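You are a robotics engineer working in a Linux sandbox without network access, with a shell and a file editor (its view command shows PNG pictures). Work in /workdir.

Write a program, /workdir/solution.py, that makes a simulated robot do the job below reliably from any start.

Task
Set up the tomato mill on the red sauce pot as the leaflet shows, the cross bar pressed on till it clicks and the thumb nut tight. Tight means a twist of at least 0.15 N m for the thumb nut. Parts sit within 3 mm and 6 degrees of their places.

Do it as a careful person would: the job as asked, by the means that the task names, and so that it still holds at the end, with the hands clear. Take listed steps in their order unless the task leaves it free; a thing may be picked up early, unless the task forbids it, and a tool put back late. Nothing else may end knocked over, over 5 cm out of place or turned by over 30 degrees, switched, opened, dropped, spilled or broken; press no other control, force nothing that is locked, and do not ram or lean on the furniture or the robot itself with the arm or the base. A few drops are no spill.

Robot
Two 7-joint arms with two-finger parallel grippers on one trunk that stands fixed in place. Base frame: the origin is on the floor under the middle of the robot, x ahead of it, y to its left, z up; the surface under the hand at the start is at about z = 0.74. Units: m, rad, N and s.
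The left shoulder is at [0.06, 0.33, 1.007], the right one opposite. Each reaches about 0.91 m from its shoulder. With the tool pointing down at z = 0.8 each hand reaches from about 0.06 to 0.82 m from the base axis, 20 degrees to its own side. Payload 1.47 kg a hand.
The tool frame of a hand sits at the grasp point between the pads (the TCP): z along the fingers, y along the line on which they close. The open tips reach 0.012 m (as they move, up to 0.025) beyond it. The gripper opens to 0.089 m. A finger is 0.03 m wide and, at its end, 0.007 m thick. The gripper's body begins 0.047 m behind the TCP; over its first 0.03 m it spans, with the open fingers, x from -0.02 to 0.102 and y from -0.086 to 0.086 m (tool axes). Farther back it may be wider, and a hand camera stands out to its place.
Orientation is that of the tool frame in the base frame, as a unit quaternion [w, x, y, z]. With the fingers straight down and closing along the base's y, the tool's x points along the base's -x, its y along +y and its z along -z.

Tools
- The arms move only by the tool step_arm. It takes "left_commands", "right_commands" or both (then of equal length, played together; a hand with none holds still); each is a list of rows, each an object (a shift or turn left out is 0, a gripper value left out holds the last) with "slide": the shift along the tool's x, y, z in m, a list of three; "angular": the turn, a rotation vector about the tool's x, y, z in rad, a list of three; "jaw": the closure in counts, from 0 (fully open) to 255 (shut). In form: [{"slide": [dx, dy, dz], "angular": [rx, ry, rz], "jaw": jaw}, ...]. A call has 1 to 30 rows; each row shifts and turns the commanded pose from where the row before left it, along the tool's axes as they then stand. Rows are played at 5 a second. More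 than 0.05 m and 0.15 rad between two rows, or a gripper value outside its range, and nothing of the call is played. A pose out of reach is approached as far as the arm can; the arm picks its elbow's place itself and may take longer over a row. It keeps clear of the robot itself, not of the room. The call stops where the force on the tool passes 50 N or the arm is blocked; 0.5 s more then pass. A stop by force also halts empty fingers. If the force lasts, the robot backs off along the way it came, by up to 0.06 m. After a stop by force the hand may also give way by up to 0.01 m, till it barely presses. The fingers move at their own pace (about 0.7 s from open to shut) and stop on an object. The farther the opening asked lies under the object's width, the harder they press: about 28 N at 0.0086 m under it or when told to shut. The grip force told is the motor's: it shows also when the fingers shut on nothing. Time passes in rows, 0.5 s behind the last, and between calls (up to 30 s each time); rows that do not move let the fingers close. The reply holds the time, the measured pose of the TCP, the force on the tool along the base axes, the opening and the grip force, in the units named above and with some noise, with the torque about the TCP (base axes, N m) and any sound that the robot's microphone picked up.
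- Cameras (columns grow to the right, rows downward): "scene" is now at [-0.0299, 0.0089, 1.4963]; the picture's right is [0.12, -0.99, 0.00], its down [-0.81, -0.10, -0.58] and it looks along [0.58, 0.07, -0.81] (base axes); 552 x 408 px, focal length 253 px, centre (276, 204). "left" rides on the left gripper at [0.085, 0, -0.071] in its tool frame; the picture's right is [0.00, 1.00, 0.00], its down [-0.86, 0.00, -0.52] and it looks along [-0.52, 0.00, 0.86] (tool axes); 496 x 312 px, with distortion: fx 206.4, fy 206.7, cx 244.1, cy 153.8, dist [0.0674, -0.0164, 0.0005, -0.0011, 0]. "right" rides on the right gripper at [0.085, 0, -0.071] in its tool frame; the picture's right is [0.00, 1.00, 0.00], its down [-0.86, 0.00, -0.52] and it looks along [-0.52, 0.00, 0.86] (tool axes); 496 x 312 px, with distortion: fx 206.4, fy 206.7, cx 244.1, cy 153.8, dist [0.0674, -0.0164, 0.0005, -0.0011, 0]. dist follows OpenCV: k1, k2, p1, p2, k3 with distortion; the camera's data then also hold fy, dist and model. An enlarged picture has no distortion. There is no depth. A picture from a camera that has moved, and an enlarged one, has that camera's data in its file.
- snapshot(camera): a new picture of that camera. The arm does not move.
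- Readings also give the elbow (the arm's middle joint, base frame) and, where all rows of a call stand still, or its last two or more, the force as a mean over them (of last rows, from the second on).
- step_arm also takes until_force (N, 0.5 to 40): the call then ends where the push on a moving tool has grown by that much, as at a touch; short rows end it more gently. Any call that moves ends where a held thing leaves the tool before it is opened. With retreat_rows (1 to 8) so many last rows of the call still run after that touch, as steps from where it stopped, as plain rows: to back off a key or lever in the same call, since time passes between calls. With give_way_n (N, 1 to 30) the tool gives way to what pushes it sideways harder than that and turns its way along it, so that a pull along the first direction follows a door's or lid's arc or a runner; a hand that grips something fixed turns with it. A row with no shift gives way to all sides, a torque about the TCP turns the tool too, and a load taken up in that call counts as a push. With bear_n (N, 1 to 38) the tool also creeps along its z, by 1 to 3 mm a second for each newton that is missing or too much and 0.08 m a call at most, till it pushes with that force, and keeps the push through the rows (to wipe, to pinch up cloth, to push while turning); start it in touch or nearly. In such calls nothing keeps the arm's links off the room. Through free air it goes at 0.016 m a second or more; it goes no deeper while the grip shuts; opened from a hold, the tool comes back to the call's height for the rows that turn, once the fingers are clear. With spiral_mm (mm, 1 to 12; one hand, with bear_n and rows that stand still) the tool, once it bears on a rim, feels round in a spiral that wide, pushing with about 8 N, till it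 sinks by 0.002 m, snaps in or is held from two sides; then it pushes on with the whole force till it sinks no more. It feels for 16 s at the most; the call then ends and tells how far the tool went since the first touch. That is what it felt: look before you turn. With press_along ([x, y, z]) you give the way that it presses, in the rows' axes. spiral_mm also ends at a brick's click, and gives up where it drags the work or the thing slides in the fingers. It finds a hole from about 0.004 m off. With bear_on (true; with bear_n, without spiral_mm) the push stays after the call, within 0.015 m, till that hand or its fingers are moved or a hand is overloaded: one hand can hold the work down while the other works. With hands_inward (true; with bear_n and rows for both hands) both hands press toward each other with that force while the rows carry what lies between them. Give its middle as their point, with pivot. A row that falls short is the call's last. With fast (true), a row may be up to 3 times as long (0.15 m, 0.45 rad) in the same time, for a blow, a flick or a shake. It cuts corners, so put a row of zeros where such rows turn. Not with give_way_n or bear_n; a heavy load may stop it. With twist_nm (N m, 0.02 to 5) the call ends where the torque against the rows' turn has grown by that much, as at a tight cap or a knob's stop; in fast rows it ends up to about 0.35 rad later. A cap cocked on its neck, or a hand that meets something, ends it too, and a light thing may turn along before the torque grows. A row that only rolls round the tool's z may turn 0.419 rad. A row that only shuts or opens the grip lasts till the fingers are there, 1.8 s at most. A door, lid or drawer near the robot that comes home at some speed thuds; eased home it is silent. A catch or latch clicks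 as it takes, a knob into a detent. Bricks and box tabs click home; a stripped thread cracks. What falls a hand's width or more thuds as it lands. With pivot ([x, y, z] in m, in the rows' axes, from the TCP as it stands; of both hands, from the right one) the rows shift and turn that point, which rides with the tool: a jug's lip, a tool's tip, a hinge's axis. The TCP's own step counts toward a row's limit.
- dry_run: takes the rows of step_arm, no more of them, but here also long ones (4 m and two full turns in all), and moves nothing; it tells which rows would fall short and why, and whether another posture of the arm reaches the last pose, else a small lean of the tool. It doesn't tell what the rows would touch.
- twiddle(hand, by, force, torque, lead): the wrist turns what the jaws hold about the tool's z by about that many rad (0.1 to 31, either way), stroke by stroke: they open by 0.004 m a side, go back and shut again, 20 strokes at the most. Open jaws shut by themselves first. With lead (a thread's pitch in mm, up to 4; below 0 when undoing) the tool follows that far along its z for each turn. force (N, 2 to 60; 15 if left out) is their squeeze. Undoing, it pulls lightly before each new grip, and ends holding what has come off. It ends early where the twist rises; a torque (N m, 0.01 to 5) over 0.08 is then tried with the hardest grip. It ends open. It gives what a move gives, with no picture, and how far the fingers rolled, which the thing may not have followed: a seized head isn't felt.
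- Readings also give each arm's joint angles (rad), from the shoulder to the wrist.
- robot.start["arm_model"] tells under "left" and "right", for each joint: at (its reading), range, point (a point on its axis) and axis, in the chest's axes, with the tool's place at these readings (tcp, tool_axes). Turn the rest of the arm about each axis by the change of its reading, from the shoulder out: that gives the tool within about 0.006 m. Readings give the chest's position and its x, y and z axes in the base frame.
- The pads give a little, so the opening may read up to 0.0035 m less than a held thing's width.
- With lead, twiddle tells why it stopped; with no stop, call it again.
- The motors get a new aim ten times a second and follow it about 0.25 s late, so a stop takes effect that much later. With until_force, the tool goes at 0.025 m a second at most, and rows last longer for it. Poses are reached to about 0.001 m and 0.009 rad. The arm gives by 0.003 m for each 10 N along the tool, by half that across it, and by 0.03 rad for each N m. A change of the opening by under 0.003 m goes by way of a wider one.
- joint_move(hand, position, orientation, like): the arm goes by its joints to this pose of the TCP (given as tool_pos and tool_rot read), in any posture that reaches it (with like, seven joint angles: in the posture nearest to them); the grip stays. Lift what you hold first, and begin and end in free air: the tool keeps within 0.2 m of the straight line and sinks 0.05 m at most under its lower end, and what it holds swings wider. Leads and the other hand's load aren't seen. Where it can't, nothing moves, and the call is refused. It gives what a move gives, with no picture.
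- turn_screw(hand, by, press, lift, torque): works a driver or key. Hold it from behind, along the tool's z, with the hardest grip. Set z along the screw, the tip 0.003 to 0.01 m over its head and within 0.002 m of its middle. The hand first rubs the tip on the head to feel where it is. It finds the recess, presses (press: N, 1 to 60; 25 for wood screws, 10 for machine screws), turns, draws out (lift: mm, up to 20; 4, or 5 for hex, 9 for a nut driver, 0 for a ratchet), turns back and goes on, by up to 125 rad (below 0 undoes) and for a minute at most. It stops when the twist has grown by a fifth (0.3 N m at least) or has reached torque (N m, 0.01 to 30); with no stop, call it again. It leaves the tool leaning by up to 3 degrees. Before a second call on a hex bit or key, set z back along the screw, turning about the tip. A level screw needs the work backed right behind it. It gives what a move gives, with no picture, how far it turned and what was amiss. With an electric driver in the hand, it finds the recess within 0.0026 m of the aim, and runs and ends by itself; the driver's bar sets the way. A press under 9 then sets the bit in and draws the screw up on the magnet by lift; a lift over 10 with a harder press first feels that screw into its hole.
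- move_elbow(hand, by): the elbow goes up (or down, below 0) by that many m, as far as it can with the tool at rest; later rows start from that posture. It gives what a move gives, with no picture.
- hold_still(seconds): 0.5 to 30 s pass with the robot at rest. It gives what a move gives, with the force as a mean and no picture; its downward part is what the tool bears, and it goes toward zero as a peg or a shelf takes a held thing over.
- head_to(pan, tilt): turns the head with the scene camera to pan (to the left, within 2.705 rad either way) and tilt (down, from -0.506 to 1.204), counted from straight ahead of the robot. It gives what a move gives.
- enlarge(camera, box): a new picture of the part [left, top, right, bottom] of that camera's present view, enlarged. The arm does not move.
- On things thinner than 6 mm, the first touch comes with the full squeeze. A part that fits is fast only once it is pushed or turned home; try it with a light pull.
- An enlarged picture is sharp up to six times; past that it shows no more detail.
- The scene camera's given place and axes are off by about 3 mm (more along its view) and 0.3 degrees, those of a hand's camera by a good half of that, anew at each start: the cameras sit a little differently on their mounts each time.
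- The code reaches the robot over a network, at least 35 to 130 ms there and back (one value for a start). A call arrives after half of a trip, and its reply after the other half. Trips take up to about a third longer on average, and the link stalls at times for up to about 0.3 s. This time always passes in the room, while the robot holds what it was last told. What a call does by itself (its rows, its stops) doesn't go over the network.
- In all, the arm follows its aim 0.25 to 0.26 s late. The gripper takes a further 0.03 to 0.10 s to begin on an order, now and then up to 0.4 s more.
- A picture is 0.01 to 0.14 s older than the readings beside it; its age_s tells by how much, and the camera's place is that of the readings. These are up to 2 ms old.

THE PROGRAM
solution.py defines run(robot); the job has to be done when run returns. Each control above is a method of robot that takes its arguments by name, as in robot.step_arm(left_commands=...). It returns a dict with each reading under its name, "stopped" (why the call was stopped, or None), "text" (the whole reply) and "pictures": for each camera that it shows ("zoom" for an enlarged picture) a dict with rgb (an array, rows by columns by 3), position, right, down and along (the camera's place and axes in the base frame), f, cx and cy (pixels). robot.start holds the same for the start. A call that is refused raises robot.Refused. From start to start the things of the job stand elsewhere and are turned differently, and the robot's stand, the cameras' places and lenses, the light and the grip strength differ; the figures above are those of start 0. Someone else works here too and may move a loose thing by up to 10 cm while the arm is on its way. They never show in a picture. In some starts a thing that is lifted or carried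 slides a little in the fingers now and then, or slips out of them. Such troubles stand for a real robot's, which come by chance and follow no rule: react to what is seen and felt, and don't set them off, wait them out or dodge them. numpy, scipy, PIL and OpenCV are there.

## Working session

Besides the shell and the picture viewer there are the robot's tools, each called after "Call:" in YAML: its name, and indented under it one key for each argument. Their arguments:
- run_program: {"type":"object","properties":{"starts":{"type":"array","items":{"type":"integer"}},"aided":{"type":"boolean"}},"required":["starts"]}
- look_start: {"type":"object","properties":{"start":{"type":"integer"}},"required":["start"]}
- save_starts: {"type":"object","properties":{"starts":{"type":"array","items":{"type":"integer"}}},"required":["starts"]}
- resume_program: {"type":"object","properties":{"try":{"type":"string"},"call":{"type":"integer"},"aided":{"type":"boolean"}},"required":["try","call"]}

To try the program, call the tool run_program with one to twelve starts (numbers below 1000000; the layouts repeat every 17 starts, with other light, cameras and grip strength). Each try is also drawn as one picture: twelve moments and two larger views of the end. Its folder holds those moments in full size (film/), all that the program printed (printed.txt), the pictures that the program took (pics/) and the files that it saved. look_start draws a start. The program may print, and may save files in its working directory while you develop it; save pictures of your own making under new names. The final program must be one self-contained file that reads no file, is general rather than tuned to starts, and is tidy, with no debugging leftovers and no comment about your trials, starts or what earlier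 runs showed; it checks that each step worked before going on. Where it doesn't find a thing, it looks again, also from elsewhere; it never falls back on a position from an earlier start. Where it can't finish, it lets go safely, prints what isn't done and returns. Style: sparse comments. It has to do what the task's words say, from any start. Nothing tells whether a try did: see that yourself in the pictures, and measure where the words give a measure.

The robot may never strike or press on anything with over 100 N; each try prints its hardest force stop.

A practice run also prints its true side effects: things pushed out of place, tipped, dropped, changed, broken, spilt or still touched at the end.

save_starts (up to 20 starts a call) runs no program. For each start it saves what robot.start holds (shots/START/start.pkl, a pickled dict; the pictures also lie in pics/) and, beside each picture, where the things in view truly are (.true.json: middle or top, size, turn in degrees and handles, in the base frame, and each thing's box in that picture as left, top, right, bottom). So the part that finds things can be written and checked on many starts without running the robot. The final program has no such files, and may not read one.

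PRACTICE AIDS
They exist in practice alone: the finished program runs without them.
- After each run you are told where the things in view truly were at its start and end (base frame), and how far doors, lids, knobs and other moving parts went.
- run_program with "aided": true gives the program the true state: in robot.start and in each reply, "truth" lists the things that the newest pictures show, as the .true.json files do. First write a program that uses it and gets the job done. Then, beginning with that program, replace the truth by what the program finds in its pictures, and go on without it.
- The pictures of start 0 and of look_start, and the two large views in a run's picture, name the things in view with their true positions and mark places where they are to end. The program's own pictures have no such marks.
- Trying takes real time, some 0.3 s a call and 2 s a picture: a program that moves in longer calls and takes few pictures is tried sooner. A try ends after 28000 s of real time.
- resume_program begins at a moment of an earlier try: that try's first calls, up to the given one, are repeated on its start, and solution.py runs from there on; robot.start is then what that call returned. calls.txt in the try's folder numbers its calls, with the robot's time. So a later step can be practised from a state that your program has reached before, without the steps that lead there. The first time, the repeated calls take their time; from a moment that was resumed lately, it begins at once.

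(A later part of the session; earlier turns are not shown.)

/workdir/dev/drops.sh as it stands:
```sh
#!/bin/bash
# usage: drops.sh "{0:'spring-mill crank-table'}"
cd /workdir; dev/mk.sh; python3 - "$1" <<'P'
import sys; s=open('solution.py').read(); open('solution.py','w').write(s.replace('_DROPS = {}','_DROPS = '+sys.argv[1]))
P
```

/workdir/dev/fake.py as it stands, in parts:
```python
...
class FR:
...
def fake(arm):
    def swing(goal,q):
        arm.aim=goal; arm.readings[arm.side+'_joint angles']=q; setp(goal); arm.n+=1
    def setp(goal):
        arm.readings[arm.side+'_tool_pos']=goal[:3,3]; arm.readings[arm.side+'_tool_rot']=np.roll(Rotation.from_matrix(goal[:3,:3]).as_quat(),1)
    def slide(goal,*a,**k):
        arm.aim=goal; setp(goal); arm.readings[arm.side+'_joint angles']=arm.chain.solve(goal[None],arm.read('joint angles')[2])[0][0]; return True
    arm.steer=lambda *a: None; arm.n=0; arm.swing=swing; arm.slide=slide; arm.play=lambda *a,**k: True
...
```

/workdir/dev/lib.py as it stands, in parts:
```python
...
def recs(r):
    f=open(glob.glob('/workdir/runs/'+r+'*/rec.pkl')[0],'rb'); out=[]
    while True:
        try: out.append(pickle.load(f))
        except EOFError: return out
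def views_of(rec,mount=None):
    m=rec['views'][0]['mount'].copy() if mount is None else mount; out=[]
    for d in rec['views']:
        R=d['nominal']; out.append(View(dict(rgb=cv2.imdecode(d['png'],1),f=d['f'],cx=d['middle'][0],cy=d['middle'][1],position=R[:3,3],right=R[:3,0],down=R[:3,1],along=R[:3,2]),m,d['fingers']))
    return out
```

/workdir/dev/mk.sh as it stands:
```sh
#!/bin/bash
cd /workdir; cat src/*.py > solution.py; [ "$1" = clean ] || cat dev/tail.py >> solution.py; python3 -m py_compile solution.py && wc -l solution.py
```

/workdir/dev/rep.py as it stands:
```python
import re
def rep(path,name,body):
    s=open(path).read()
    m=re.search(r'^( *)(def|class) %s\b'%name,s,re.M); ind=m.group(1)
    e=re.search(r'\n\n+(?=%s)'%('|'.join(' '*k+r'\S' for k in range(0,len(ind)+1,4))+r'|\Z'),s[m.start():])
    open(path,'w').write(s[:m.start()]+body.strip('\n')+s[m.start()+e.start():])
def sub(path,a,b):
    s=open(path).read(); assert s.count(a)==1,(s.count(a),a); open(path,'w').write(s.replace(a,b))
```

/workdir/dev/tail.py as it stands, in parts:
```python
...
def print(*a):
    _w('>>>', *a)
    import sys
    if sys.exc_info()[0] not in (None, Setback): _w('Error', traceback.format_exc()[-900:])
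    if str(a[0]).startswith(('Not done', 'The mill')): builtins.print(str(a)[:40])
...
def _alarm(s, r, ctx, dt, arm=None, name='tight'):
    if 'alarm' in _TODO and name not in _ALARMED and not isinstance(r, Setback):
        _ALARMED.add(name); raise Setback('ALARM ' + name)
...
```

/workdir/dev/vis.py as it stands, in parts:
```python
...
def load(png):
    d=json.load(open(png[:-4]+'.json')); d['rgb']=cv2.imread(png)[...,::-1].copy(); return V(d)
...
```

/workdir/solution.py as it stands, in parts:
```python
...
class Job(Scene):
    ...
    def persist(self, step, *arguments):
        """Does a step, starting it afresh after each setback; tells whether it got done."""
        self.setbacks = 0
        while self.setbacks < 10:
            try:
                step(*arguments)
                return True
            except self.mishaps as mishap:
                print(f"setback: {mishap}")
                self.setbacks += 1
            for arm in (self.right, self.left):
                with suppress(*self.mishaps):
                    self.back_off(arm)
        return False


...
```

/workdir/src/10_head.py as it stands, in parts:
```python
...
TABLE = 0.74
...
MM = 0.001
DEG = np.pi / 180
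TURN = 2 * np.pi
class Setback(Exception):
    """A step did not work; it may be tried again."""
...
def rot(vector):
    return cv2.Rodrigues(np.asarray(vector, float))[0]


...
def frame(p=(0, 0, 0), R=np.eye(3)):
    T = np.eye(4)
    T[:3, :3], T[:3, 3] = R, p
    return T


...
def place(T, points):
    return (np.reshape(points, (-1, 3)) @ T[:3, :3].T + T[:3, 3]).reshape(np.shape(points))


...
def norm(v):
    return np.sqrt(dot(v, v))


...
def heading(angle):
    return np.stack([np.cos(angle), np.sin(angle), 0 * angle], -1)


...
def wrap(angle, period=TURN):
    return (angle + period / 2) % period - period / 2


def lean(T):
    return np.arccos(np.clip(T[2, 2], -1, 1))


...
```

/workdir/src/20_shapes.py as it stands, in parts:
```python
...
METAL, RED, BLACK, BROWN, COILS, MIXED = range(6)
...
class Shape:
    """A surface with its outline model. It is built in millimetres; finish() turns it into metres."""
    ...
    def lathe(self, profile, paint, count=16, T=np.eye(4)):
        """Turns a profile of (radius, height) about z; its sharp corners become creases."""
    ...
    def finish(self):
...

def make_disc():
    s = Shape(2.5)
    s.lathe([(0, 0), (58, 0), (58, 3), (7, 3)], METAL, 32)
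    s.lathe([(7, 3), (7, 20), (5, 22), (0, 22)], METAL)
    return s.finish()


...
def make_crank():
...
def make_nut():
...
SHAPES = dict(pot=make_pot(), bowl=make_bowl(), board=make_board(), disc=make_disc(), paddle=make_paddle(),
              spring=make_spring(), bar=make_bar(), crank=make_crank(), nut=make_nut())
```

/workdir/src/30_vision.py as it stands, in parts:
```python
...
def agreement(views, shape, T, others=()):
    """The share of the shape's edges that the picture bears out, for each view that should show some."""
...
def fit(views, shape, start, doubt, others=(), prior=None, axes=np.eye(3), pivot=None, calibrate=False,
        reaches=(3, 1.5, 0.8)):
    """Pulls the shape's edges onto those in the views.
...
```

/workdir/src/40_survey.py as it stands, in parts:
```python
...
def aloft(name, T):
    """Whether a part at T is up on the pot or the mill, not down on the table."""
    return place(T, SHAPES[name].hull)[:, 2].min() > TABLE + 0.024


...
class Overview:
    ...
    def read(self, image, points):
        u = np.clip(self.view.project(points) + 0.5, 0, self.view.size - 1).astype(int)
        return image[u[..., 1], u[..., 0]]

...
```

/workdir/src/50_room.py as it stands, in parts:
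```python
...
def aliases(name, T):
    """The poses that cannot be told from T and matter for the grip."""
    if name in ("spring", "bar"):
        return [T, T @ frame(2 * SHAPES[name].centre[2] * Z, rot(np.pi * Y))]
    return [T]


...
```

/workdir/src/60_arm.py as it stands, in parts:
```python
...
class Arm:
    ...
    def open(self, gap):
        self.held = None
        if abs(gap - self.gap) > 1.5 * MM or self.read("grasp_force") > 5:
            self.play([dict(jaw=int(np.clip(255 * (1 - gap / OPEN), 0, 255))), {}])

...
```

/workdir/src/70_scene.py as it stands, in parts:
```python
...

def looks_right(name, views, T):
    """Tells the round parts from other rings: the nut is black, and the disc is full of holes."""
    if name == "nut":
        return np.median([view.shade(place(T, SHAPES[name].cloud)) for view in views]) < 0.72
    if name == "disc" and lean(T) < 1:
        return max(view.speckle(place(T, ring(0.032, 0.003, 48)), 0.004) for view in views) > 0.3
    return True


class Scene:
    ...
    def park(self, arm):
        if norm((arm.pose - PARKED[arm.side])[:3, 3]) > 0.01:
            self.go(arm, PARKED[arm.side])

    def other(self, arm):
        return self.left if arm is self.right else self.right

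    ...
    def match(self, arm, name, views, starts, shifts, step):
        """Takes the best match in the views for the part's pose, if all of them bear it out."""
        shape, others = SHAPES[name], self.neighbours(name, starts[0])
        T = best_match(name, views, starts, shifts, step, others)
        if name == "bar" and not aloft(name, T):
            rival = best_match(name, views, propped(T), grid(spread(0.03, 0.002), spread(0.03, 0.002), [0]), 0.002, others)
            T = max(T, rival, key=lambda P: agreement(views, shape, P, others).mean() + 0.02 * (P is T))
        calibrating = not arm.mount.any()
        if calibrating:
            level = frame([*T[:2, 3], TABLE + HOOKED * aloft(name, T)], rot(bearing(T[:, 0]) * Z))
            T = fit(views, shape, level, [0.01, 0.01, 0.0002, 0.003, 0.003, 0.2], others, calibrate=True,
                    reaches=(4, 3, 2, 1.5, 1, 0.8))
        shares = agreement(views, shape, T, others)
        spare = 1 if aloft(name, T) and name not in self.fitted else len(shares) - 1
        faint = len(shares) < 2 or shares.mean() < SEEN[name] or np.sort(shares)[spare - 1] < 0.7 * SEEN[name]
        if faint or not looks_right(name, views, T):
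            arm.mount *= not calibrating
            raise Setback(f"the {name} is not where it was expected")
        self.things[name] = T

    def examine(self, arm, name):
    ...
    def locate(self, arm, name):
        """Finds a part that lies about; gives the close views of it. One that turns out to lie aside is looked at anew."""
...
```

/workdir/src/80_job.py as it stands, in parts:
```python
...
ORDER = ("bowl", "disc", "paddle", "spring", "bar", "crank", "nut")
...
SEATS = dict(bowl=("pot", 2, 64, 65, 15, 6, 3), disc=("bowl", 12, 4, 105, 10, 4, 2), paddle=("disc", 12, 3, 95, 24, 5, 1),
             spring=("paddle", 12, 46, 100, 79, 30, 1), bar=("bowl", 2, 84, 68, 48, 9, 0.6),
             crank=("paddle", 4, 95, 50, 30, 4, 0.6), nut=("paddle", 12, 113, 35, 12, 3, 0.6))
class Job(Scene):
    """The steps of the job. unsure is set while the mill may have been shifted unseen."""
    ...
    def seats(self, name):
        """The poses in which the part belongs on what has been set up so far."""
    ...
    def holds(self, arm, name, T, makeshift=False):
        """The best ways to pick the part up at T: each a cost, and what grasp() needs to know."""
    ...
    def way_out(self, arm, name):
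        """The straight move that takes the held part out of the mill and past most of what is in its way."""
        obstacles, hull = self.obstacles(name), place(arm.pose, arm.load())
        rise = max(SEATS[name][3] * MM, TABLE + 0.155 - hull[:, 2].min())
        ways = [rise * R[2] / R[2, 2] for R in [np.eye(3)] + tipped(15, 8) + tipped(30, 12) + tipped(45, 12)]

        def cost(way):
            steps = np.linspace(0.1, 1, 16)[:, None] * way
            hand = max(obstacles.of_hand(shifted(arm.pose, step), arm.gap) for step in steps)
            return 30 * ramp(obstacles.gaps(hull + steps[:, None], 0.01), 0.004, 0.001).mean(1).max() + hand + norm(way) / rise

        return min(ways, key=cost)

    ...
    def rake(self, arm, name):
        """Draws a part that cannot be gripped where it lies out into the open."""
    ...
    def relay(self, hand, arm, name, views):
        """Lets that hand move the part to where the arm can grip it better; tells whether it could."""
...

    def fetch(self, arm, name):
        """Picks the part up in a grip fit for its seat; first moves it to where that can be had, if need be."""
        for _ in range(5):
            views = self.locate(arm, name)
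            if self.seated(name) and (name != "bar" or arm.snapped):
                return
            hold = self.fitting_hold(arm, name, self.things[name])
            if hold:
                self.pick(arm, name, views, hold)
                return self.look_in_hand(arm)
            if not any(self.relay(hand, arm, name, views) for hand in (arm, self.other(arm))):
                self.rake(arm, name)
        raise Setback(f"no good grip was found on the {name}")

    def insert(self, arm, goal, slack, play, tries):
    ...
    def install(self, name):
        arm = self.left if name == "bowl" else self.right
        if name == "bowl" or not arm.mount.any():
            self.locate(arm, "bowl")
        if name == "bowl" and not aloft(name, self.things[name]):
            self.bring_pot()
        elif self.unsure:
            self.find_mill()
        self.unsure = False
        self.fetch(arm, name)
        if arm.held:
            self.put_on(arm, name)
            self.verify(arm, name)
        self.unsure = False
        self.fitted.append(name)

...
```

```bash
cd /workdir; sed -n '/^def aliases/,$p' src/50_room.py; sed -n '/^class Obstacles/,/^def aliases/p' src/50_room.py | head -70; sed -n '/^def make_paddle/,/^def make_board/p' src/20_shapes.py
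```

```text
def aliases(name, T):
    """The poses that cannot be told from T and matter for the grip."""
    if name in ("spring", "bar"):
        return [T, T @ frame(2 * SHAPES[name].centre[2] * Z, rot(np.pi * Y))]
    return [T]


def pinches(name, T, makeshift):
    """Frames on the part with z along the fingers and y across the pads, each with a cost and the thickness there."""
    spot, width = np.array(PINCHES[name][0]) * MM, PINCHES[name][1] * MM
    level = bearing(T[2]) + around(24)
    straight = frame(spot, pointing(0))
    if name == "bowl":
        wall = frame(spot, rot(25 * DEG * Y) @ pointing(TURN / 4))
        angles = (28, -28, 180, 45, -45, 150, -150)
        return [(0.5 * (abs(a) > 30), spin(a * DEG) @ wall @ spin(flip), width) for a in angles for flip in around(2)]
    if name == "pot":
        wall = frame(spot, pointing(TURN / 4))
        return [(0, spin(a) @ wall @ spin(flip), width) for a in around(24) if abs(np.sin(a)) > 0.6 for flip in around(2)]
    if name in ("bar", "crank"):
        sites = [(0, straight, width)]
        if makeshift:
            offsets = (0.03, -0.03, 0.06, -0.06, 0.085, -0.085) if name == "bar" else (0.025, 0.042)
            sites += [(20 * abs(x), shifted(straight, x * X), width) for x in offsets]
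            roll = -np.arctan2(T[2, 1], T[2, 2])
            sites += [(cost + 2, site @ spin(a, X), abs(np.cos(a)) * width + abs(np.sin(a)) * 2 * spot[2])
                      for cost, site, _ in sites for a in (TURN / 4, -TURN / 4, roll)]
        knob = [(0.5, frame([0.08, 0, 0.036], pointing(a)), 0.026) for a in level] if makeshift and name == "crank" else []
        return [(cost + 0.1 * flip * (name == "crank"), site @ spin(flip), thickness)
                for cost, site, thickness in sites for flip in around(2)] + knob
    drops = (0, 0.003, 0.006) if name == "spring" and lean(T) > 1 else (0,)
    sites = [(50 * drop, spin(a) @ frame(-drop * Z) @ straight, width) for a in level for drop in drops]
    if makeshift and name in ("nut", "spring"):
        middle = SHAPES[name].centre
        sites += [(4, frame(middle) @ spin(level[0]) @ spin(a, X), 2 * middle[2]) for a in (TURN / 4, -TURN / 4)]
    return sites


def grips(name, T, makeshift=False):
    """Tool poses for picking up the part at T, each with its cost and the thickness gripped.

    A makeshift grip only has to do for setting the part down elsewhere. In the mill, where room is short, more are tried.
    """
    _, _, reach, most = PINCHES[name]
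    floor = place(T, SHAPES[name].hull)[:, 2].min().clip(TABLE) + 1.8 * MM
    askew, step, sides = (0.75, 7.5, (0, -0.006, 0.006, -0.011, 0.011)) if makeshift and aloft(name, T) else (0.45, 15, (0,))
    found = []
    for (cost, site, width), pitch in product(pinches(name, T, makeshift), spread(150, step)):
        P = T @ site @ spin(pitch * DEG, Y)
        down = unit(-P[2, :3] * [1, 0, 1])
        bite = min(reach * MM, P[2, 3] - floor - abs(P[2, 1]) * (width / 2 + 0.012))
        if (makeshift or abs(pitch) <= most) and -P[2, 2] > 0.3 and abs(P[2, 1]) < askew and bite > 1.2 * MM:
            # The pads' lowest corner goes that far under the pinch.
            for side in sides:
                across = PAD * np.clip(1.2 * down[0], -0.85, 0.85) + side
                corner = np.array([across, 0, TIP]) + (PAD - abs(across)) * abs(down[0]) * down
                if abs(across) < 0.86 * PAD:
                    awkward = (pitch / 30) ** 2 + 3 * P[2, 1] ** 2 + 100 * abs(side)
                    found.append((cost + min(awkward, 4 + 0.2 * awkward), P @ frame(bite * down - corner), width))
    return found


class Obstacles:
    """The table, the wall on the right and a cloud of points, with the cost of coming near them."""

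    LEAST = np.array([1, 1, 3, 4, 4, 4, 4, 4]) * MM
    AMPLE = np.array([5, 6, 15, 20, 20, 20, 20, 20]) * MM

    def __init__(self, wall, cloud):
        self.wall, self.cloud, self.tree = wall, cloud, cKDTree(cloud, 40, balanced_tree=False)

    def gaps(self, points, within=0.1):
        nearest = self.tree.query(points, eps=0.1, distance_upper_bound=within)[0]
        return np.minimum(nearest, np.minimum(points[..., 1] - self.wall, points[..., 2] - TABLE))

    def of_links(self, links):
        gaps = np.minimum(self.gaps(links), links[..., 1] - self.wall - 0.012)
        return strain(gaps.min(-1, keepdims=True) - LINK, 0.005, 0.04)

    def to_hand(self, tool, gap):
        corners = place(tool, hand_corners(gap)).min(1)
        return np.minimum(hand_gaps(tool, gap, self.cloud), np.minimum(corners[:, 1] - self.wall, corners[:, 2] - TABLE))

    def of_hand(self, tool, gap, care=0.0):
        return strain(self.to_hand(tool, gap), self.LEAST + care / 3, self.AMPLE + care)

    def room(self, points, above=TABLE):
        """How far the points are, seen from above, from all that stands higher than that."""
        return cKDTree(self.cloud[self.cloud[:, 2] > above, :2]).query(points[..., :2])[0]


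# ---------------------------------------------------------------- ways to hold the parts

# Where the pads pinch a part, how thick it is there and how far beyond that the tips reach (mm),
# and how much the hand may pitch about the closing line when the part is to be fitted (degrees).
PINCHES = dict(disc=((0, 0, 13), 14, 8, 30), paddle=((0, 0, 82), 9.8, 12, 45), spring=((0, 0, 22), 17, 6.5, 60),
               bar=((0, 0, 4), 24, 3, 0), crank=((8, 0, 6), 22, 4.5, 15), nut=((0, 0, 12), 25.8, 7.5, 30),
               bowl=((87.5, 0, 63), 4.3, 14, 30), pot=((88, 0, 95), 5.3, 14, 30))


def aliases(name, T):
def make_paddle():
    s = Shape(2)
    s.lathe([(7, 0), (12, 0), (12, 26.5), (10.7, 28), (4.9, 28)], METAL)
    s.lathe([(4.9, 28), (4.9, 40.3), (10.8, 40.3), (10.8, 42.8), (4.9, 42.8), (4.9, 95), (0, 95)], METAL)
    s.prism(oblong(-3.5, 3.5, -3.5, 3.5), 95, 106, METAL)
    s.lathe([(2.85, 106), (2.85, 119), (2, 120), (0, 120)], METAL, 10)
    t = np.linspace(0, 1, 49)
    blade = np.array([heading(t * 336 * DEG) * r + np.outer(3.7 + 21 * t, Z) for r in (12, 55.2)])
    s.skin(blade, METAL, False)
    for line in (blade[1], blade[:, 0], blade[:, -1]):
        s.crease(line)
    return s.finish()


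def make_spring():
    s = Shape(2)
    t = np.linspace(0, 1, 105)
    for curve in (ring(7.25, 0.9, 16), ring(7.25, 32.3, 16), heading(t * 6.5 * TURN) * 7.25 + np.outer(0.9 + 31.4 * t, Z)):
        s.tube(curve, 1.25, COILS)
    return s.finish()


def make_bar():
    s = Shape(2)
    s.prism(oblong(-113, 113, -12, 12), 0, 8, METAL)
    for (x, r), z in product(((-103, 3.65), (0, 5.65), (103, 3.65)), (0, 8)):
        s.crease(ring(r, z, 24, (x, 0)))
    return s.finish()


def make_crank():
    s = Shape(2)
    s.prism(oblong(-10.6, 91, -11, 11), 0, 12, METAL)
    s.prism(oblong(-4.2, 4.2, -4.2, 4.2), 0, 12, METAL)
    s.lathe([(6, 12), (6.7, 18), (12.2, 29), (12.5, 31), (12.5, 42), (12.2, 44.2), (10, 46.2), (5, 48.3), (0, 49.4)], RED, 16,
            frame([79.8, 0, 0]))
    return s.finish()


def make_nut():
    s = Shape(1.5)
    s.lathe([(3, 0), (8, 0), (8, 4.5)], BLACK)
    lobes = 1 + 0.04 * np.cos(8 * np.linspace(0, TURN, 49))[:, None] * [1, 1, 0]
    rings = np.array([ring(r, z) * lobes for r, z in ((8, 4.3), (12.5, 6), (12.5, 17), (12.2, 17.7), (8, 18.7), (0, 19.2))])
    s.skin(rings, BLACK, False)
    s.skin(rings[1:3], BLACK)
    s.crease(rings[1])
    s.crease(rings[3])
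    return s.finish()


def make_board():
```

```bash
cd /workdir; export OMP_NUM_THREADS=1 OPENBLAS_NUM_THREADS=1; cat > /tmp/t6.py <<'EOF'
exec(open('/workdir/dev/lib.py').read())
import collections
s=Shape(2.5); s.lathe([(7, 3), (7, 20), (5, 22), (0, 22)], METAL); STUB=s.finish()
runs=[p.split('/')[-2] for p in sorted(glob.glob('/workdir/runs/04[01346]_start*/rec.pkl'))]
res=collections.defaultdict(list)
for r in runs[int(sys.argv[1])::2]:
    for i,rec in enumerate(recs(r)):
        if rec['kind']!='match' or rec['name']!='disc' or 'disc' in rec['fitted'] or 'disc' not in rec['truth']: continue
        T=rec['T']; v=views_of(rec); tr=rec['truth']['disc']
        if norm(T[:2,3]-tr['centre'][:2])>0.006: continue
        if lean(T)>2: T=T@frame(0.003*Z,rot(np.pi*X))
        a=agreement(v,STUB,T); P=fit(v,STUB,T,[.002,.002,.002,.01,.01,.01],reaches=(2,1.5,.8)); b=agreement(v,STUB,P)
        res[('flipped' if tr['tilt']>100 else 'upright',bool(aloft('disc',T)))].append([a.mean(),a.max(),b.mean(),b.max(),norm((P-T)[:3,3])*1000])
pickle.dump(dict(res),open('/tmp/t3_%s.pkl'%sys.argv[1],'wb'))
EOF
python3 /tmp/t6.py 0 & python3 /tmp/t6.py 1; wait; python3 - <<'EOF'
import pickle,numpy as np
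np.set_printoptions(precision=2,suppress=True)
a,b=[pickle.load(open('/tmp/t3_%d.pkl'%i,'rb')) for i in (0,1)]
for n in set(a)|set(b):
    x=np.array(a.get(n,[])+b.get(n,[])); print(n,len(x)); print(np.percentile(x,[0,10,50,90,100],axis=0).T)
EOF
```

```text
('upright', False) 49
[[0.58 0.61 0.69 0.75 0.83]
 [0.68 0.72 0.76 0.82 0.88]
 [0.59 0.63 0.69 0.77 0.84]
 [0.65 0.7  0.77 0.82 0.87]
 [0.06 0.15 0.3  0.76 0.9 ]]
('flipped', True) 14
[[0.01 0.02 0.03 0.05 0.14]
 [0.02 0.03 0.04 0.08 0.15]
 [0.02 0.03 0.04 0.08 0.12]
 [0.03 0.03 0.05 0.12 0.12]
 [0.13 0.17 0.35 0.95 1.11]]
('upright', True) 46
[[0.49 0.53 0.6  0.74 0.78]
 [0.55 0.59 0.69 0.79 0.85]
 [0.48 0.6  0.7  0.77 0.79]
 [0.6  0.67 0.75 0.81 0.86]
 [0.18 0.29 0.66 1.04 1.39]]
```

```bash
cd /workdir; export OMP_NUM_THREADS=1 OPENBLAS_NUM_THREADS=1; cat > /tmp/t7.py <<'EOF'
exec(open('/workdir/dev/fake.py').read())
def states(r):
    f=open('/workdir/runs/'+r+'/state.pkl','rb'); out=[]
    while True:
        try: out.append(pickle.load(f))
        except EOFError: return out
st=[s for s in states('046_start321') if s['step'][-1]=='spring'][0]
r=FR(); r.start=pickle.load(open('/workdir/shots/%d/start.pkl'%(321%17),'rb')); j=Job(r); fake(j.left); fake(j.right); j.park(j.left); j.park(j.right)
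for k in ('things','fitted','table','wall','fixtures','backdrop'): setattr(j,k,st[k])
B=j.things['bowl']; P=j.things['paddle']; g=np.random.default_rng(int(sys.argv[1]))
for i in range(7):
    a=g.uniform(0,TURN); rr=g.choice([0.03,0.042,0.048]); yaw=a+TURN/4+g.normal(0,0.3) if rr>.045 else g.uniform(0,TURN)
    R=rot(yaw*Z)@rot(Y*TURN/4); T=frame(B[:3,3]+rr*heading(np.array(a))+0.0157*Z-R@SHAPES['spring'].centre,R)
    j.things['spring']=T; j.things['paddle']=P
    n1=len(j.holds(j.right,'spring',T,True)); del j.things['paddle']
    n2=len(j.holds(j.right,'spring',T,True))
    print('a %.0f r %.0f rel %.0f'%(a/DEG,rr*1000,wrap(yaw-a,np.pi)/DEG),'with paddle',n1,'without',n2,flush=True)
EOF
python3 /tmp/t7.py 0 & python3 /tmp/t7.py 1; wait
```

```text
a 184 r 48 rel -84 with paddle 0 without 0
a 229 r 42 rel -35 with paddle 0 without 19
a 342 r 48 rel -74 with paddle 0 without 0
a 6 r 30 rel -73 with paddle 0 without 17
a 152 r 30 rel -5 with paddle 0 without 40
a 329 r 42 rel -66 with paddle 0 without 16
a 198 r 48 rel -85 with paddle 0 without 0
a 271 r 48 rel 77 with paddle 0 without 0
a 196 r 42 rel -39 with paddle 0 without 24
a 284 r 42 rel 5 with paddle 0 without 25
a 294 r 48 rel 50 with paddle 0 without 7
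a 163 r 48 rel 85 with paddle 0 without 0
a 12 r 30 rel 71 with paddle 0 without 11
a 63 r 30 rel -48 with paddle 0 without 22
```

```bash
cd /workdir; python3 - <<'EOF'
exec(open('dev/rep.py').read())
sub('src/20_shapes.py','''def make_disc():
    s = Shape(2.5)
    s.lathe([(0, 0), (58, 0), (58, 3), (7, 3)], METAL, 32)
''','''def make_disc(sieve=True):
    s = Shape(2.5)
    if sieve:
        s.lathe([(0, 0), (58, 0), (58, 3), (7, 3)], METAL, 32)
''')
sub('src/20_shapes.py','''crank=make_crank(), nut=make_nut())
''','''crank=make_crank(), nut=make_nut(), stub=make_disc(sieve=False))
''')
sub('src/70_scene.py','''def looks_right(name, views, T):''','''def righted(name, views, T):
    """Settles which way up a part lies whose outline is much the same either way."""
    if name != "disc":
        return min(aliases(name, T), key=lean)
    up, down = sorted([T, T @ frame(0.003 * Z, rot(np.pi * Y))], key=lean)
    return up if agreement(views, SHAPES["stub"], up).max() > 0.3 else down


def looks_right(name, views, T):''')
sub('src/70_scene.py','''    if name == "disc" and lean(T) < 1:
''','''    if name == "disc":
''')
sub('src/70_scene.py','''            raise Setback(f"the {name} is not where it was expected")
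        self.things[name] = T
''','''            raise Setback(f"the {name} is not where it was expected")
        self.things[name] = T if name in self.fitted else righted(name, views, T)
''')
sub('src/80_job.py','''        """The straight move that takes the held part out of the mill and past most of what is in its way."""
        obstacles, hull = self.obstacles(name), place(arm.pose, arm.load())
        rise = max(SEATS[name][3] * MM, TABLE + 0.155 - hull[:, 2].min())
''','''        """The straight move that takes the held part out of the mill: up its axis, or past most of what is in the way."""
        obstacles, hull = self.obstacles(name), place(arm.pose, arm.load())
        rise = max(SEATS[name][3] * MM, TABLE + 0.155 - hull[:, 2].min())
        if norm((self.things[name] - self.seats(name)[0])[:2, 3]) < 0.008:
            return rise * Z
''')
sub('src/80_job.py','''    def fetch(self, arm, name):''','''    def dig_out(self, arm, name):
        """Lays a part that has fallen in beside the paddle on the table; the paddle comes out for that, and goes back."""
        self.fitted.remove("paddle")
        for part in ("paddle", name):
            views = self.locate(arm, part)
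            if aloft(part, self.things[part]) and not any(self.relay(hand, arm, part, views) for hand in (arm, self.other(arm))):
                raise Setback(f"the {part} cannot be got out of the bowl")
        self.install("paddle")

    def fetch(self, arm, name):''')
sub('src/80_job.py','''            if not any(self.relay(hand, arm, name, views) for hand in (arm, self.other(arm))):
                self.rake(arm, name)
''','''            if not any(self.relay(hand, arm, name, views) for hand in (arm, self.other(arm))):
                buried = aloft(name, self.things[name]) and self.fitted[-1:] == ["paddle"]
                (self.dig_out if buried else self.rake)(arm, name)
''')
sub('src/80_job.py','''        arm = self.left if name == "bowl" else self.right
        if name == "bowl" or not arm.mount.any():''','''        arm = self.left if name == "bowl" else self.right
        for earlier in ORDER[len(self.fitted):ORDER.index(name)]:
            self.install(earlier)
        if name == "bowl" or not arm.mount.any():''')
EOF
sed -n '/    def relay/,/    def insert/p' src/80_job.py
```

```text
    def relay(self, hand, arm, name, views):
        """Lets that hand move the part to where the arm can grip it better; tells whether it could."""
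        holds = self.holds(hand, name, self.things[name], True)
        for goals in self.stopovers(arm, name) if holds else []:
            hold = self.plan(hand, name, holds, goals, 0.06)
            if hold:
                self.use(hand)
                self.pick(hand, name, views, hold)
                self.set_aside(hand, goals)
                return True
        return False

    def dig_out(self, arm, name):
        """Lays a part that has fallen in beside the paddle on the table; the paddle comes out for that, and goes back."""
        self.fitted.remove("paddle")
        for part in ("paddle", name):
            views = self.locate(arm, part)
            if aloft(part, self.things[part]) and not any(self.relay(hand, arm, part, views) for hand in (arm, self.other(arm))):
                raise Setback(f"the {part} cannot be got out of the bowl")
        self.install("paddle")

    def fetch(self, arm, name):
        """Picks the part up in a grip fit for its seat; first moves it to where that can be had, if need be."""
        for _ in range(5):
            views = self.locate(arm, name)
            if self.seated(name) and (name != "bar" or arm.snapped):
                return
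            hold = self.fitting_hold(arm, name, self.things[name])
            if hold:
                self.pick(arm, name, views, hold)
                return self.look_in_hand(arm)
            if not any(self.relay(hand, arm, name, views) for hand in (arm, self.other(arm))):
                buried = aloft(name, self.things[name]) and self.fitted[-1:] == ["paddle"]
                (self.dig_out if buried else self.rake)(arm, name)
        raise Setback(f"no good grip was found on the {name}")

    def insert(self, arm, goal, slack, play, tries):
```

```bash
cd /workdir; python3 - <<'EOF'
exec(open('dev/rep.py').read())
sub('dev/tail.py',"if 'alarm' in _TODO and name not in _ALARMED","if ('alarm' in _TODO or 'alarm-' + name in _TODO) and name not in _ALARMED")
EOF
dev/drops.sh "{320:'alarm-disc alarm-spring alarm-bar stop-bar',321:'spring-seat stop-bar',322:'spring-mill stop-spring',323:'spring-mill stop-spring',324:'disc-seat spring-mill stop-spring',325:'disc-table alarm-spring alarm-bar stop-bar',326:'spring-table bar-table stop-bar',327:'crank-seat nut-seat stop-nut',328:'bar-seat nut-seat stop-nut'}"; sed -i 's/while self.setbacks < 10/while self.setbacks < 4/' solution.py
```

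```text
2183 solution.py
```

Call:
run_program:
  starts: [320,321,322,323,324,325,326,327,328]
  aided: true

```text
start 320: the program ran to its end; ended at 1005 s after 591 calls; force stops 0; side effects: none; picture: runs/047_start320/film.png
truly, at the start (base frame, m): sauce pot middle [0.548, 0.092, 0.79], turned 0.0 degrees; mill bowl middle [0.525, 0.388, 0.788], turned 72.0 degrees; sieve disc middle [0.392, -0.121, 0.751], turned 72.0 degrees; mill paddle middle [0.685, -0.115, 0.812], turned -2.0 degrees; coil spring middle [0.494, -0.165, 0.757], turned -54.0 degrees; mill crank middle [0.513, -0.272, 0.765], turned -10.0 degrees; cross bar middle [0.575, -0.398, 0.744], turned -164.0 degrees; thumb nut middle [0.829, -0.189, 0.75], turned -72.0 degrees; drying board middle [0.641, -0.191, 0.754], turned -90.0 degrees
truly, at the end (base frame, m): sauce pot middle [0.548, 0.092, 0.79], turned 0.0 degrees; mill bowl middle [0.495, 0.094, 0.852], turned 90.0 degrees; sieve disc middle [0.548, 0.095, 0.819], turned 95.0 degrees; mill paddle middle [0.548, 0.095, 0.871], turned 13.0 degrees; coil spring middle [0.549, 0.096, 0.871], turned 80.0 degrees; mill crank middle [0.513, -0.272, 0.765], turned -10.0 degrees; cross bar middle [0.548, 0.094, 0.892], turned -90.0 degrees; thumb nut middle [0.829, -0.189, 0.75], turned -72.0 degrees
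('Not done: fit the crank, fit the nut,

start 321: the program ran to its end; ended at 545 s after 305 calls; force stops 0; side effects: none; picture: runs/047_start321/film.png
truly, at the start (base frame, m): sauce pot middle [0.635, 0.008, 0.79], turned 4.0 degrees; mill bowl middle [0.495, 0.297, 0.788], turned -5.0 degrees; sieve disc middle [0.397, -0.293, 0.751], turned 76.0 degrees; mill paddle middle [0.716, -0.175, 0.801], turned 93.0 degrees; coil spring middle [0.666, -0.266, 0.769], turned -134.0 degrees; mill crank middle [0.372, -0.04, 0.765], turned -173.0 degrees; cross bar middle [0.64, -0.426, 0.744], turned -10.0 degrees; thumb nut middle [0.518, -0.525, 0.75], turned 156.0 degrees; drying board middle [0.63, -0.245, 0.754], turned -88.0 degrees
truly, at the end (base frame, m): sauce pot middle [0.635, 0.008, 0.79], turned 4.0 degrees; mill bowl middle [0.581, 0.003, 0.852], turned 94.0 degrees; sieve disc middle [0.633, 0.007, 0.819], turned 164.0 degrees; mill paddle middle [0.633, 0.007, 0.871], turned 125.0 degrees; coil spring middle [0.633, 0.007, 0.871], turned -76.0 degrees; mill crank middle [0.372, -0.04, 0.765], turned -173.0 degrees; cross bar middle [0.634, 0.007, 0.892], turned 94.0 degrees; thumb nut middle [0.518, -0.525, 0.75], turned 156.0 degrees
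('Not done: fit the crank, fit the nut,

start 322: the program ran to its end; ended at 1089 s after 750 calls; force stops 0; side effects: none; picture: runs/047_start322/film.png
truly, at the start (base frame, m): sauce pot middle [0.533, 0.078, 0.79], turned -4.0 degrees; mill bowl middle [0.533, 0.378, 0.788], turned -72.0 degrees; sieve disc middle [0.438, -0.149, 0.751], turned 51.0 degrees; mill paddle middle [0.714, -0.351, 0.801], turned -6.0 degrees; coil spring middle [0.495, -0.42, 0.765], turned 32.0 degrees; mill crank middle [0.411, -0.292, 0.765], turned -136.0 degrees; cross bar middle [0.436, -0.408, 0.744], turned -14.0 degrees; thumb nut middle [0.639, -0.481, 0.75], turned 21.0 degrees; tomato mill leaflet middle [0.861, 0.075, 0.873], turned -90.0 degrees
truly, at the end (base frame, m): sauce pot middle [0.533, 0.078, 0.79], turned -4.0 degrees; mill bowl middle [0.479, 0.08, 0.852], turned 86.0 degrees; sieve disc middle [0.533, 0.074, 0.819], turned 92.0 degrees; mill paddle middle [0.527, -0.17, 0.8], turned -36.0 degrees; mill crank middle [0.411, -0.292, 0.765], turned -136.0 degrees; cross bar middle [0.436, -0.408, 0.744], turned -14.0 degrees; thumb nut middle [0.639, -0.481, 0.75], turned 21.0 degrees
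('Not done: fit the spring, fit the bar,

start 323: the program ran to its end; ended at 702 s after 322 calls; force stops 0; side effects: none; picture: runs/047_start323/film.png
truly, at the start (base frame, m): sauce pot middle [0.592, 0.063, 0.79], turned -6.0 degrees; mill bowl middle [0.451, 0.38, 0.788], turned 61.0 degrees; sieve disc middle [0.363, -0.13, 0.751], turned 104.0 degrees; mill paddle middle [0.557, -0.391, 0.8], turned 154.0 degrees; coil spring middle [0.693, -0.247, 0.757], turned 87.0 degrees; mill crank middle [0.332, -0.242, 0.765], turned -6.0 degrees; cross bar middle [0.402, -0.346, 0.744], turned 26.0 degrees; thumb nut middle [0.55, -0.226, 0.75], turned 13.0 degrees; drying board middle [0.635, -0.185, 0.754], turned -90.0 degrees
truly, at the end (base frame, m): sauce pot middle [0.592, 0.063, 0.79], turned -6.0 degrees; mill bowl middle [0.539, 0.071, 0.852], turned 83.0 degrees; sieve disc middle [0.592, 0.065, 0.819], turned 66.0 degrees; mill paddle middle [0.591, 0.065, 0.871], turned -135.0 degrees; coil spring middle [0.565, 0.082, 0.819], turned -162.0 degrees; mill crank middle [0.332, -0.242, 0.765], turned -6.0 degrees; cross bar middle [0.402, -0.346, 0.744], turned 26.0 degrees; thumb nut middle [0.55, -0.226, 0.75], turned 13.0 degrees
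('Not done: fit the spring, fit the bar,

start 324: the program ran to its end; ended at 1577 s after 1162 calls; force stops 0; side effects: none; picture: runs/047_start324/film.png
truly, at the start (base frame, m): sauce pot middle [0.664, 0.075, 0.79], turned -1.0 degrees; mill bowl middle [0.618, 0.382, 0.788], turned -3.0 degrees; sieve disc middle [0.422, -0.063, 0.751], turned 69.0 degrees; mill paddle middle [0.573, -0.414, 0.8], turned -94.0 degrees; coil spring middle [0.758, -0.271, 0.769], turned -108.0 degrees; mill crank middle [0.643, -0.192, 0.765], turned -1.0 degrees; cross bar middle [0.578, -0.361, 0.744], turned -26.0 degrees; thumb nut middle [0.629, -0.101, 0.75], turned -59.0 degrees
truly, at the end (base frame, m): sauce pot middle [0.595, 0.051, 0.79], turned 1.0 degrees; mill bowl middle [0.546, 0.048, 0.852], turned 91.0 degrees; sieve disc middle [0.599, 0.048, 0.819], turned 70.0 degrees; mill paddle middle [0.391, 0.181, 0.8], turned -37.0 degrees; coil spring middle [0.632, 0.061, 0.819], turned 52.0 degrees; mill crank middle [0.643, -0.192, 0.765], turned -1.0 degrees; cross bar middle [0.578, -0.361, 0.744], turned -26.0 degrees; thumb nut middle [0.629, -0.101, 0.75], turned -59.0 degrees
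('Not done: fit the spring, fit the bar,

start 325: the program ran to its end; ended at 268 s after 161 calls; force stops 0; side effects: none; picture: runs/047_start325/film.png
truly, at the start (base frame, m): sauce pot middle [0.61, 0.08, 0.79], turned 0.0 degrees; mill bowl middle [0.629, 0.387, 0.788], turned -48.0 degrees; sieve disc middle [0.551, -0.104, 0.751], turned 21.0 degrees; mill paddle middle [0.654, -0.38, 0.8], turned -128.0 degrees; coil spring middle [0.781, -0.213, 0.757], turned -88.0 degrees; mill crank middle [0.5, -0.256, 0.765], turned 111.0 degrees; cross bar middle [0.49, -0.361, 0.744], turned 0.0 degrees; thumb nut middle [0.585, -0.257, 0.75], turned 55.0 degrees; drying board middle [0.685, -0.185, 0.754], turned -90.0 degrees
truly, at the end (base frame, m): sauce pot middle [0.581, 0.067, 0.79], turned -1.0 degrees; mill bowl middle [0.528, 0.069, 0.852], turned 89.0 degrees; sieve disc middle [0.489, -0.12, 0.751], turned 29.0 degrees; mill paddle middle [0.654, -0.38, 0.8], turned -128.0 degrees; coil spring middle [0.781, -0.213, 0.757], turned -88.0 degrees; mill crank middle [0.5, -0.256, 0.765], turned 111.0 degrees; cross bar middle [0.49, -0.361, 0.744], turned 0.0 degrees; thumb nut middle [0.585, -0.257, 0.75], turned 55.0 degrees; drying board middle [0.685, -0.185, 0.754], turned -90.0 degrees
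('Not done: fit the disc, fit the paddle

start 326: the program ran to its end; ended at 618 s after 427 calls; force stops 0; side effects: none; picture: runs/047_start326/film.png
truly, at the start (base frame, m): sauce pot middle [0.616, 0.065, 0.79], turned -3.0 degrees; mill bowl middle [0.673, 0.363, 0.788], turned -55.0 degrees; sieve disc middle [0.528, -0.174, 0.751], turned 13.0 degrees; mill paddle middle [0.648, -0.401, 0.8], turned -93.0 degrees; coil spring middle [0.73, -0.092, 0.757], turned 43.0 degrees; mill crank middle [0.424, -0.035, 0.765], turned 85.0 degrees; cross bar middle [0.632, -0.466, 0.744], turned -16.0 degrees; thumb nut middle [0.782, -0.338, 0.75], turned -44.0 degrees; drying board middle [0.678, -0.233, 0.754], turned -88.0 degrees
truly, at the end (base frame, m): sauce pot middle [0.595, 0.054, 0.79], turned -3.0 degrees; mill bowl middle [0.54, 0.054, 0.852], turned 88.0 degrees; sieve disc middle [0.592, 0.053, 0.819], turned 32.0 degrees; mill paddle middle [0.592, 0.052, 0.871], turned -61.0 degrees; coil spring middle [0.592, 0.052, 0.871], turned -170.0 degrees; mill crank middle [0.424, -0.035, 0.765], turned 85.0 degrees; cross bar middle [0.592, 0.053, 0.892], turned 88.0 degrees; thumb nut middle [0.782, -0.338, 0.75], turned -44.0 degrees
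('Not done: fit the crank, fit the nut,

start 327: the program ran to its end; ended at 908 s after 529 calls; force stops 0; side effects: none; picture: runs/047_start327/film.png
truly, at the start (base frame, m): sauce pot middle [0.579, 0.031, 0.79], turned 1.0 degrees; mill bowl middle [0.474, 0.351, 0.788], turned 25.0 degrees; sieve disc middle [0.442, -0.164, 0.751], turned -44.0 degrees; mill paddle middle [0.582, -0.494, 0.801], turned 22.0 degrees; coil spring middle [0.726, -0.334, 0.757], turned -17.0 degrees; mill crank middle [0.464, -0.32, 0.765], turned 56.0 degrees; cross bar middle [0.527, -0.424, 0.744], turned -14.0 degrees; thumb nut middle [0.36, -0.021, 0.75], turned -124.0 degrees; drying board middle [0.635, -0.235, 0.754], turned -90.0 degrees
truly, at the end (base frame, m): sauce pot middle [0.579, 0.031, 0.79], turned 1.0 degrees; mill bowl middle [0.526, 0.032, 0.852], turned 90.0 degrees; sieve disc middle [0.577, 0.032, 0.819], turned -48.0 degrees; mill paddle middle [0.578, 0.032, 0.871], turned 90.0 degrees; coil spring middle [0.578, 0.032, 0.871], turned 32.0 degrees; mill crank middle [0.577, 0.075, 0.927], turned 90.0 degrees; cross bar middle [0.578, 0.032, 0.892], turned 90.0 degrees; thumb nut middle [0.557, 0.015, 0.833], turned 45.0 degrees
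('Not done: fit the nut, tighten the nut

start 328: the program ran to its end; ended at 1248 s after 853 calls; force stops 0; side effects: none; picture: runs/047_start328/film.png
truly, at the start (base frame, m): sauce pot middle [0.63, 0.08, 0.79], turned -7.0 degrees; mill bowl middle [0.503, 0.406, 0.788], turned 28.0 degrees; sieve disc middle [0.421, -0.124, 0.751], turned 177.0 degrees; mill paddle middle [0.598, -0.362, 0.801], turned -143.0 degrees; coil spring middle [0.603, -0.064, 0.757], turned -97.0 degrees; mill crank middle [0.565, -0.135, 0.765], turned 155.0 degrees; cross bar middle [0.568, -0.406, 0.744], turned -33.0 degrees; thumb nut middle [0.465, -0.229, 0.75], turned -76.0 degrees; drying board middle [0.685, -0.185, 0.754], turned -90.0 degrees
truly, at the end (base frame, m): sauce pot middle [0.578, 0.07, 0.79], turned -7.0 degrees; mill bowl middle [0.522, 0.075, 0.852], turned 83.0 degrees; sieve disc middle [0.574, 0.07, 0.819], turned -130.0 degrees; mill paddle middle [0.574, 0.069, 0.871], turned -72.0 degrees; coil spring middle [0.573, 0.07, 0.871], turned -96.0 degrees; mill crank middle [0.532, 0.056, 0.927], turned -162.0 degrees; cross bar middle [0.574, 0.069, 0.892], turned 83.0 degrees; thumb nut middle [0.605, 0.068, 0.829], turned -42.0 degrees
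('Not done: fit the nut, tighten the nut
```

```bash
cd /workdir; dev/mk.sh clean; for k in 320 321 322 323 324 325 326 327 328; do echo == $k; grep -v '^    #' runs/047_start$k/log.txt | grep -E '>>>|rake|Error|turn_over' | cut -c1-100; done
```

```text
2038 solution.py
== 320
182 >>> setback: ALARM disc
356 >>> setback: ALARM spring
469 >>> setback: the spring is not where it was expected
500 >>> the spring is not where it was expected: looking further
968 >>> setback: ALARM bar
982 >>> the spring is not where it was expected: something may have fallen on it
1005 >>> Not done: fit the crank, fit the nut, tighten the nut, centre the mill
== 321
202 >>> setback: the paddle slipped out of the hand
290 >>> setback: the spring was let fall
364 >>> the spring is not where it was expected: looking further
398 >>> setback: the spring is nowhere to be seen
545 >>> Not done: fit the crank, fit the nut, tighten the nut, centre the mill
== 322
269 >>> setback: the spring was let fall
446 >>> the spring is not where it was expected: looking further
537 >>> the spring is not where it was expected: looking further
565 >>> setback: the spring is nowhere to be seen
802 >>> setback: the paddle does not go into its place
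1072 >>> setback: the paddle does not go into its place
1089 >>> Not done: fit the spring, fit the bar, fit the crank, fit the nut, tighten the nut, centre 
== 323
88 >>> setback: the bowl slipped out of the hand
313 >>> setback: the spring was let fall
463 >>> setback: the paddle slipped out of the hand
510 >>> the spring is not where it was expected: looking further
594 >>> the spring is not where it was expected: looking further
622 >>> setback: the spring is nowhere to be seen
671 >>> the spring is not where it was expected: looking further
699 >>> setback: the spring is nowhere to be seen
702 >>> Not done: fit the spring, fit the bar, fit the crank, fit the nut, tighten the nut, centre t
== 324
64 >>> setback: the pot has been moved
82 >>> the pot is not where it was expected: looking further
234 >>> setback: the disc was let fall
405 >>> setback: the spring was let fall
580 >>> the spring is not where it was expected: looking further
673 >>> the spring is not where it was expected: looking further
831 >>> the spring is not where it was expected: looking further
1096 >>> setback: the paddle does not go into its place
1316 >>> setback: the paddle does not go into its place
1563 >>> setback: the paddle does not go into its place
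1578 >>> Not done: fit the spring, fit the bar, fit the crank, fit the nut, tighten the nut, centre 
== 325
180 >>> setback: the hand did not get hold of the disc
189 >>> the disc is not where it was expected: looking further
223 >>> setback: the disc was let fall
237 >>> setback: the disc has been moved
267 >>> setback: the disc slipped out of the hand
268 >>> Not done: fit the disc, fit the paddle, fit the spring, fit the bar, fit the crank, fit the 
== 326
105 >>> setback: the bowl slipped out of the hand
262 >>> setback: the paddle has been moved
270 >>> the paddle is not where it was expected: looking further
363 >>> setback: the spring was let fall
547 >>> setback: the bar was let fall
618 >>> Not done: fit the crank, fit the nut, tighten the nut, centre the mill
== 327
159 >>> setback: the hand did not get hold of the disc
170 >>> the disc is not where it was expected: looking further
455 >>> setback: the crank was let fall
487 >>> the crank is not where it was expected: looking further
497 >>> the crank is not where it was expected: looking further
505 >>> the crank is not where it was expected: looking further
664 >>> setback: the nut was let fall
731 -- rake nut call 467
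731 >>> setback: the nut lies where the hand cannot get at it
803 -- rake nut call 493
803 >>> setback: the nut lies where the hand cannot get at it
836 >>> the right arm did not get where it was sent: looking further
885 -- rake nut call 523
885 >>> setback: the nut lies where the hand cannot get at it
908 >>> Not done: fit the nut, tighten the nut, centre the mill
== 328
202 >>> setback: the disc does not sit in its place
424 >>> setback: the bar was let fall
622 -- turn_over call 390
637 >>> setback: the hand did not get hold of the bar
764 -- turn_over call 513
799 >>> setback: the bar did not click on
995 >>> setback: the nut was let fall
1055 >>> the nut is not where it was expected: looking further
1081 >>> the nut is not where it was expected: looking further
1081 >>> setback: the nut is nowhere to be seen
1132 >>> the nut is not where it was expected: looking further
1161 >>> the nut is not where it was expected: looking further
1166 >>> the nut is not where it was expected: looking further
1166 >>> setback: the nut is nowhere to be seen
1224 -- rake nut call 851
1224 >>> setback: the nut lies where the hand cannot get at it
1248 >>> Not done: fit the nut, tighten the nut, centre the mill
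```

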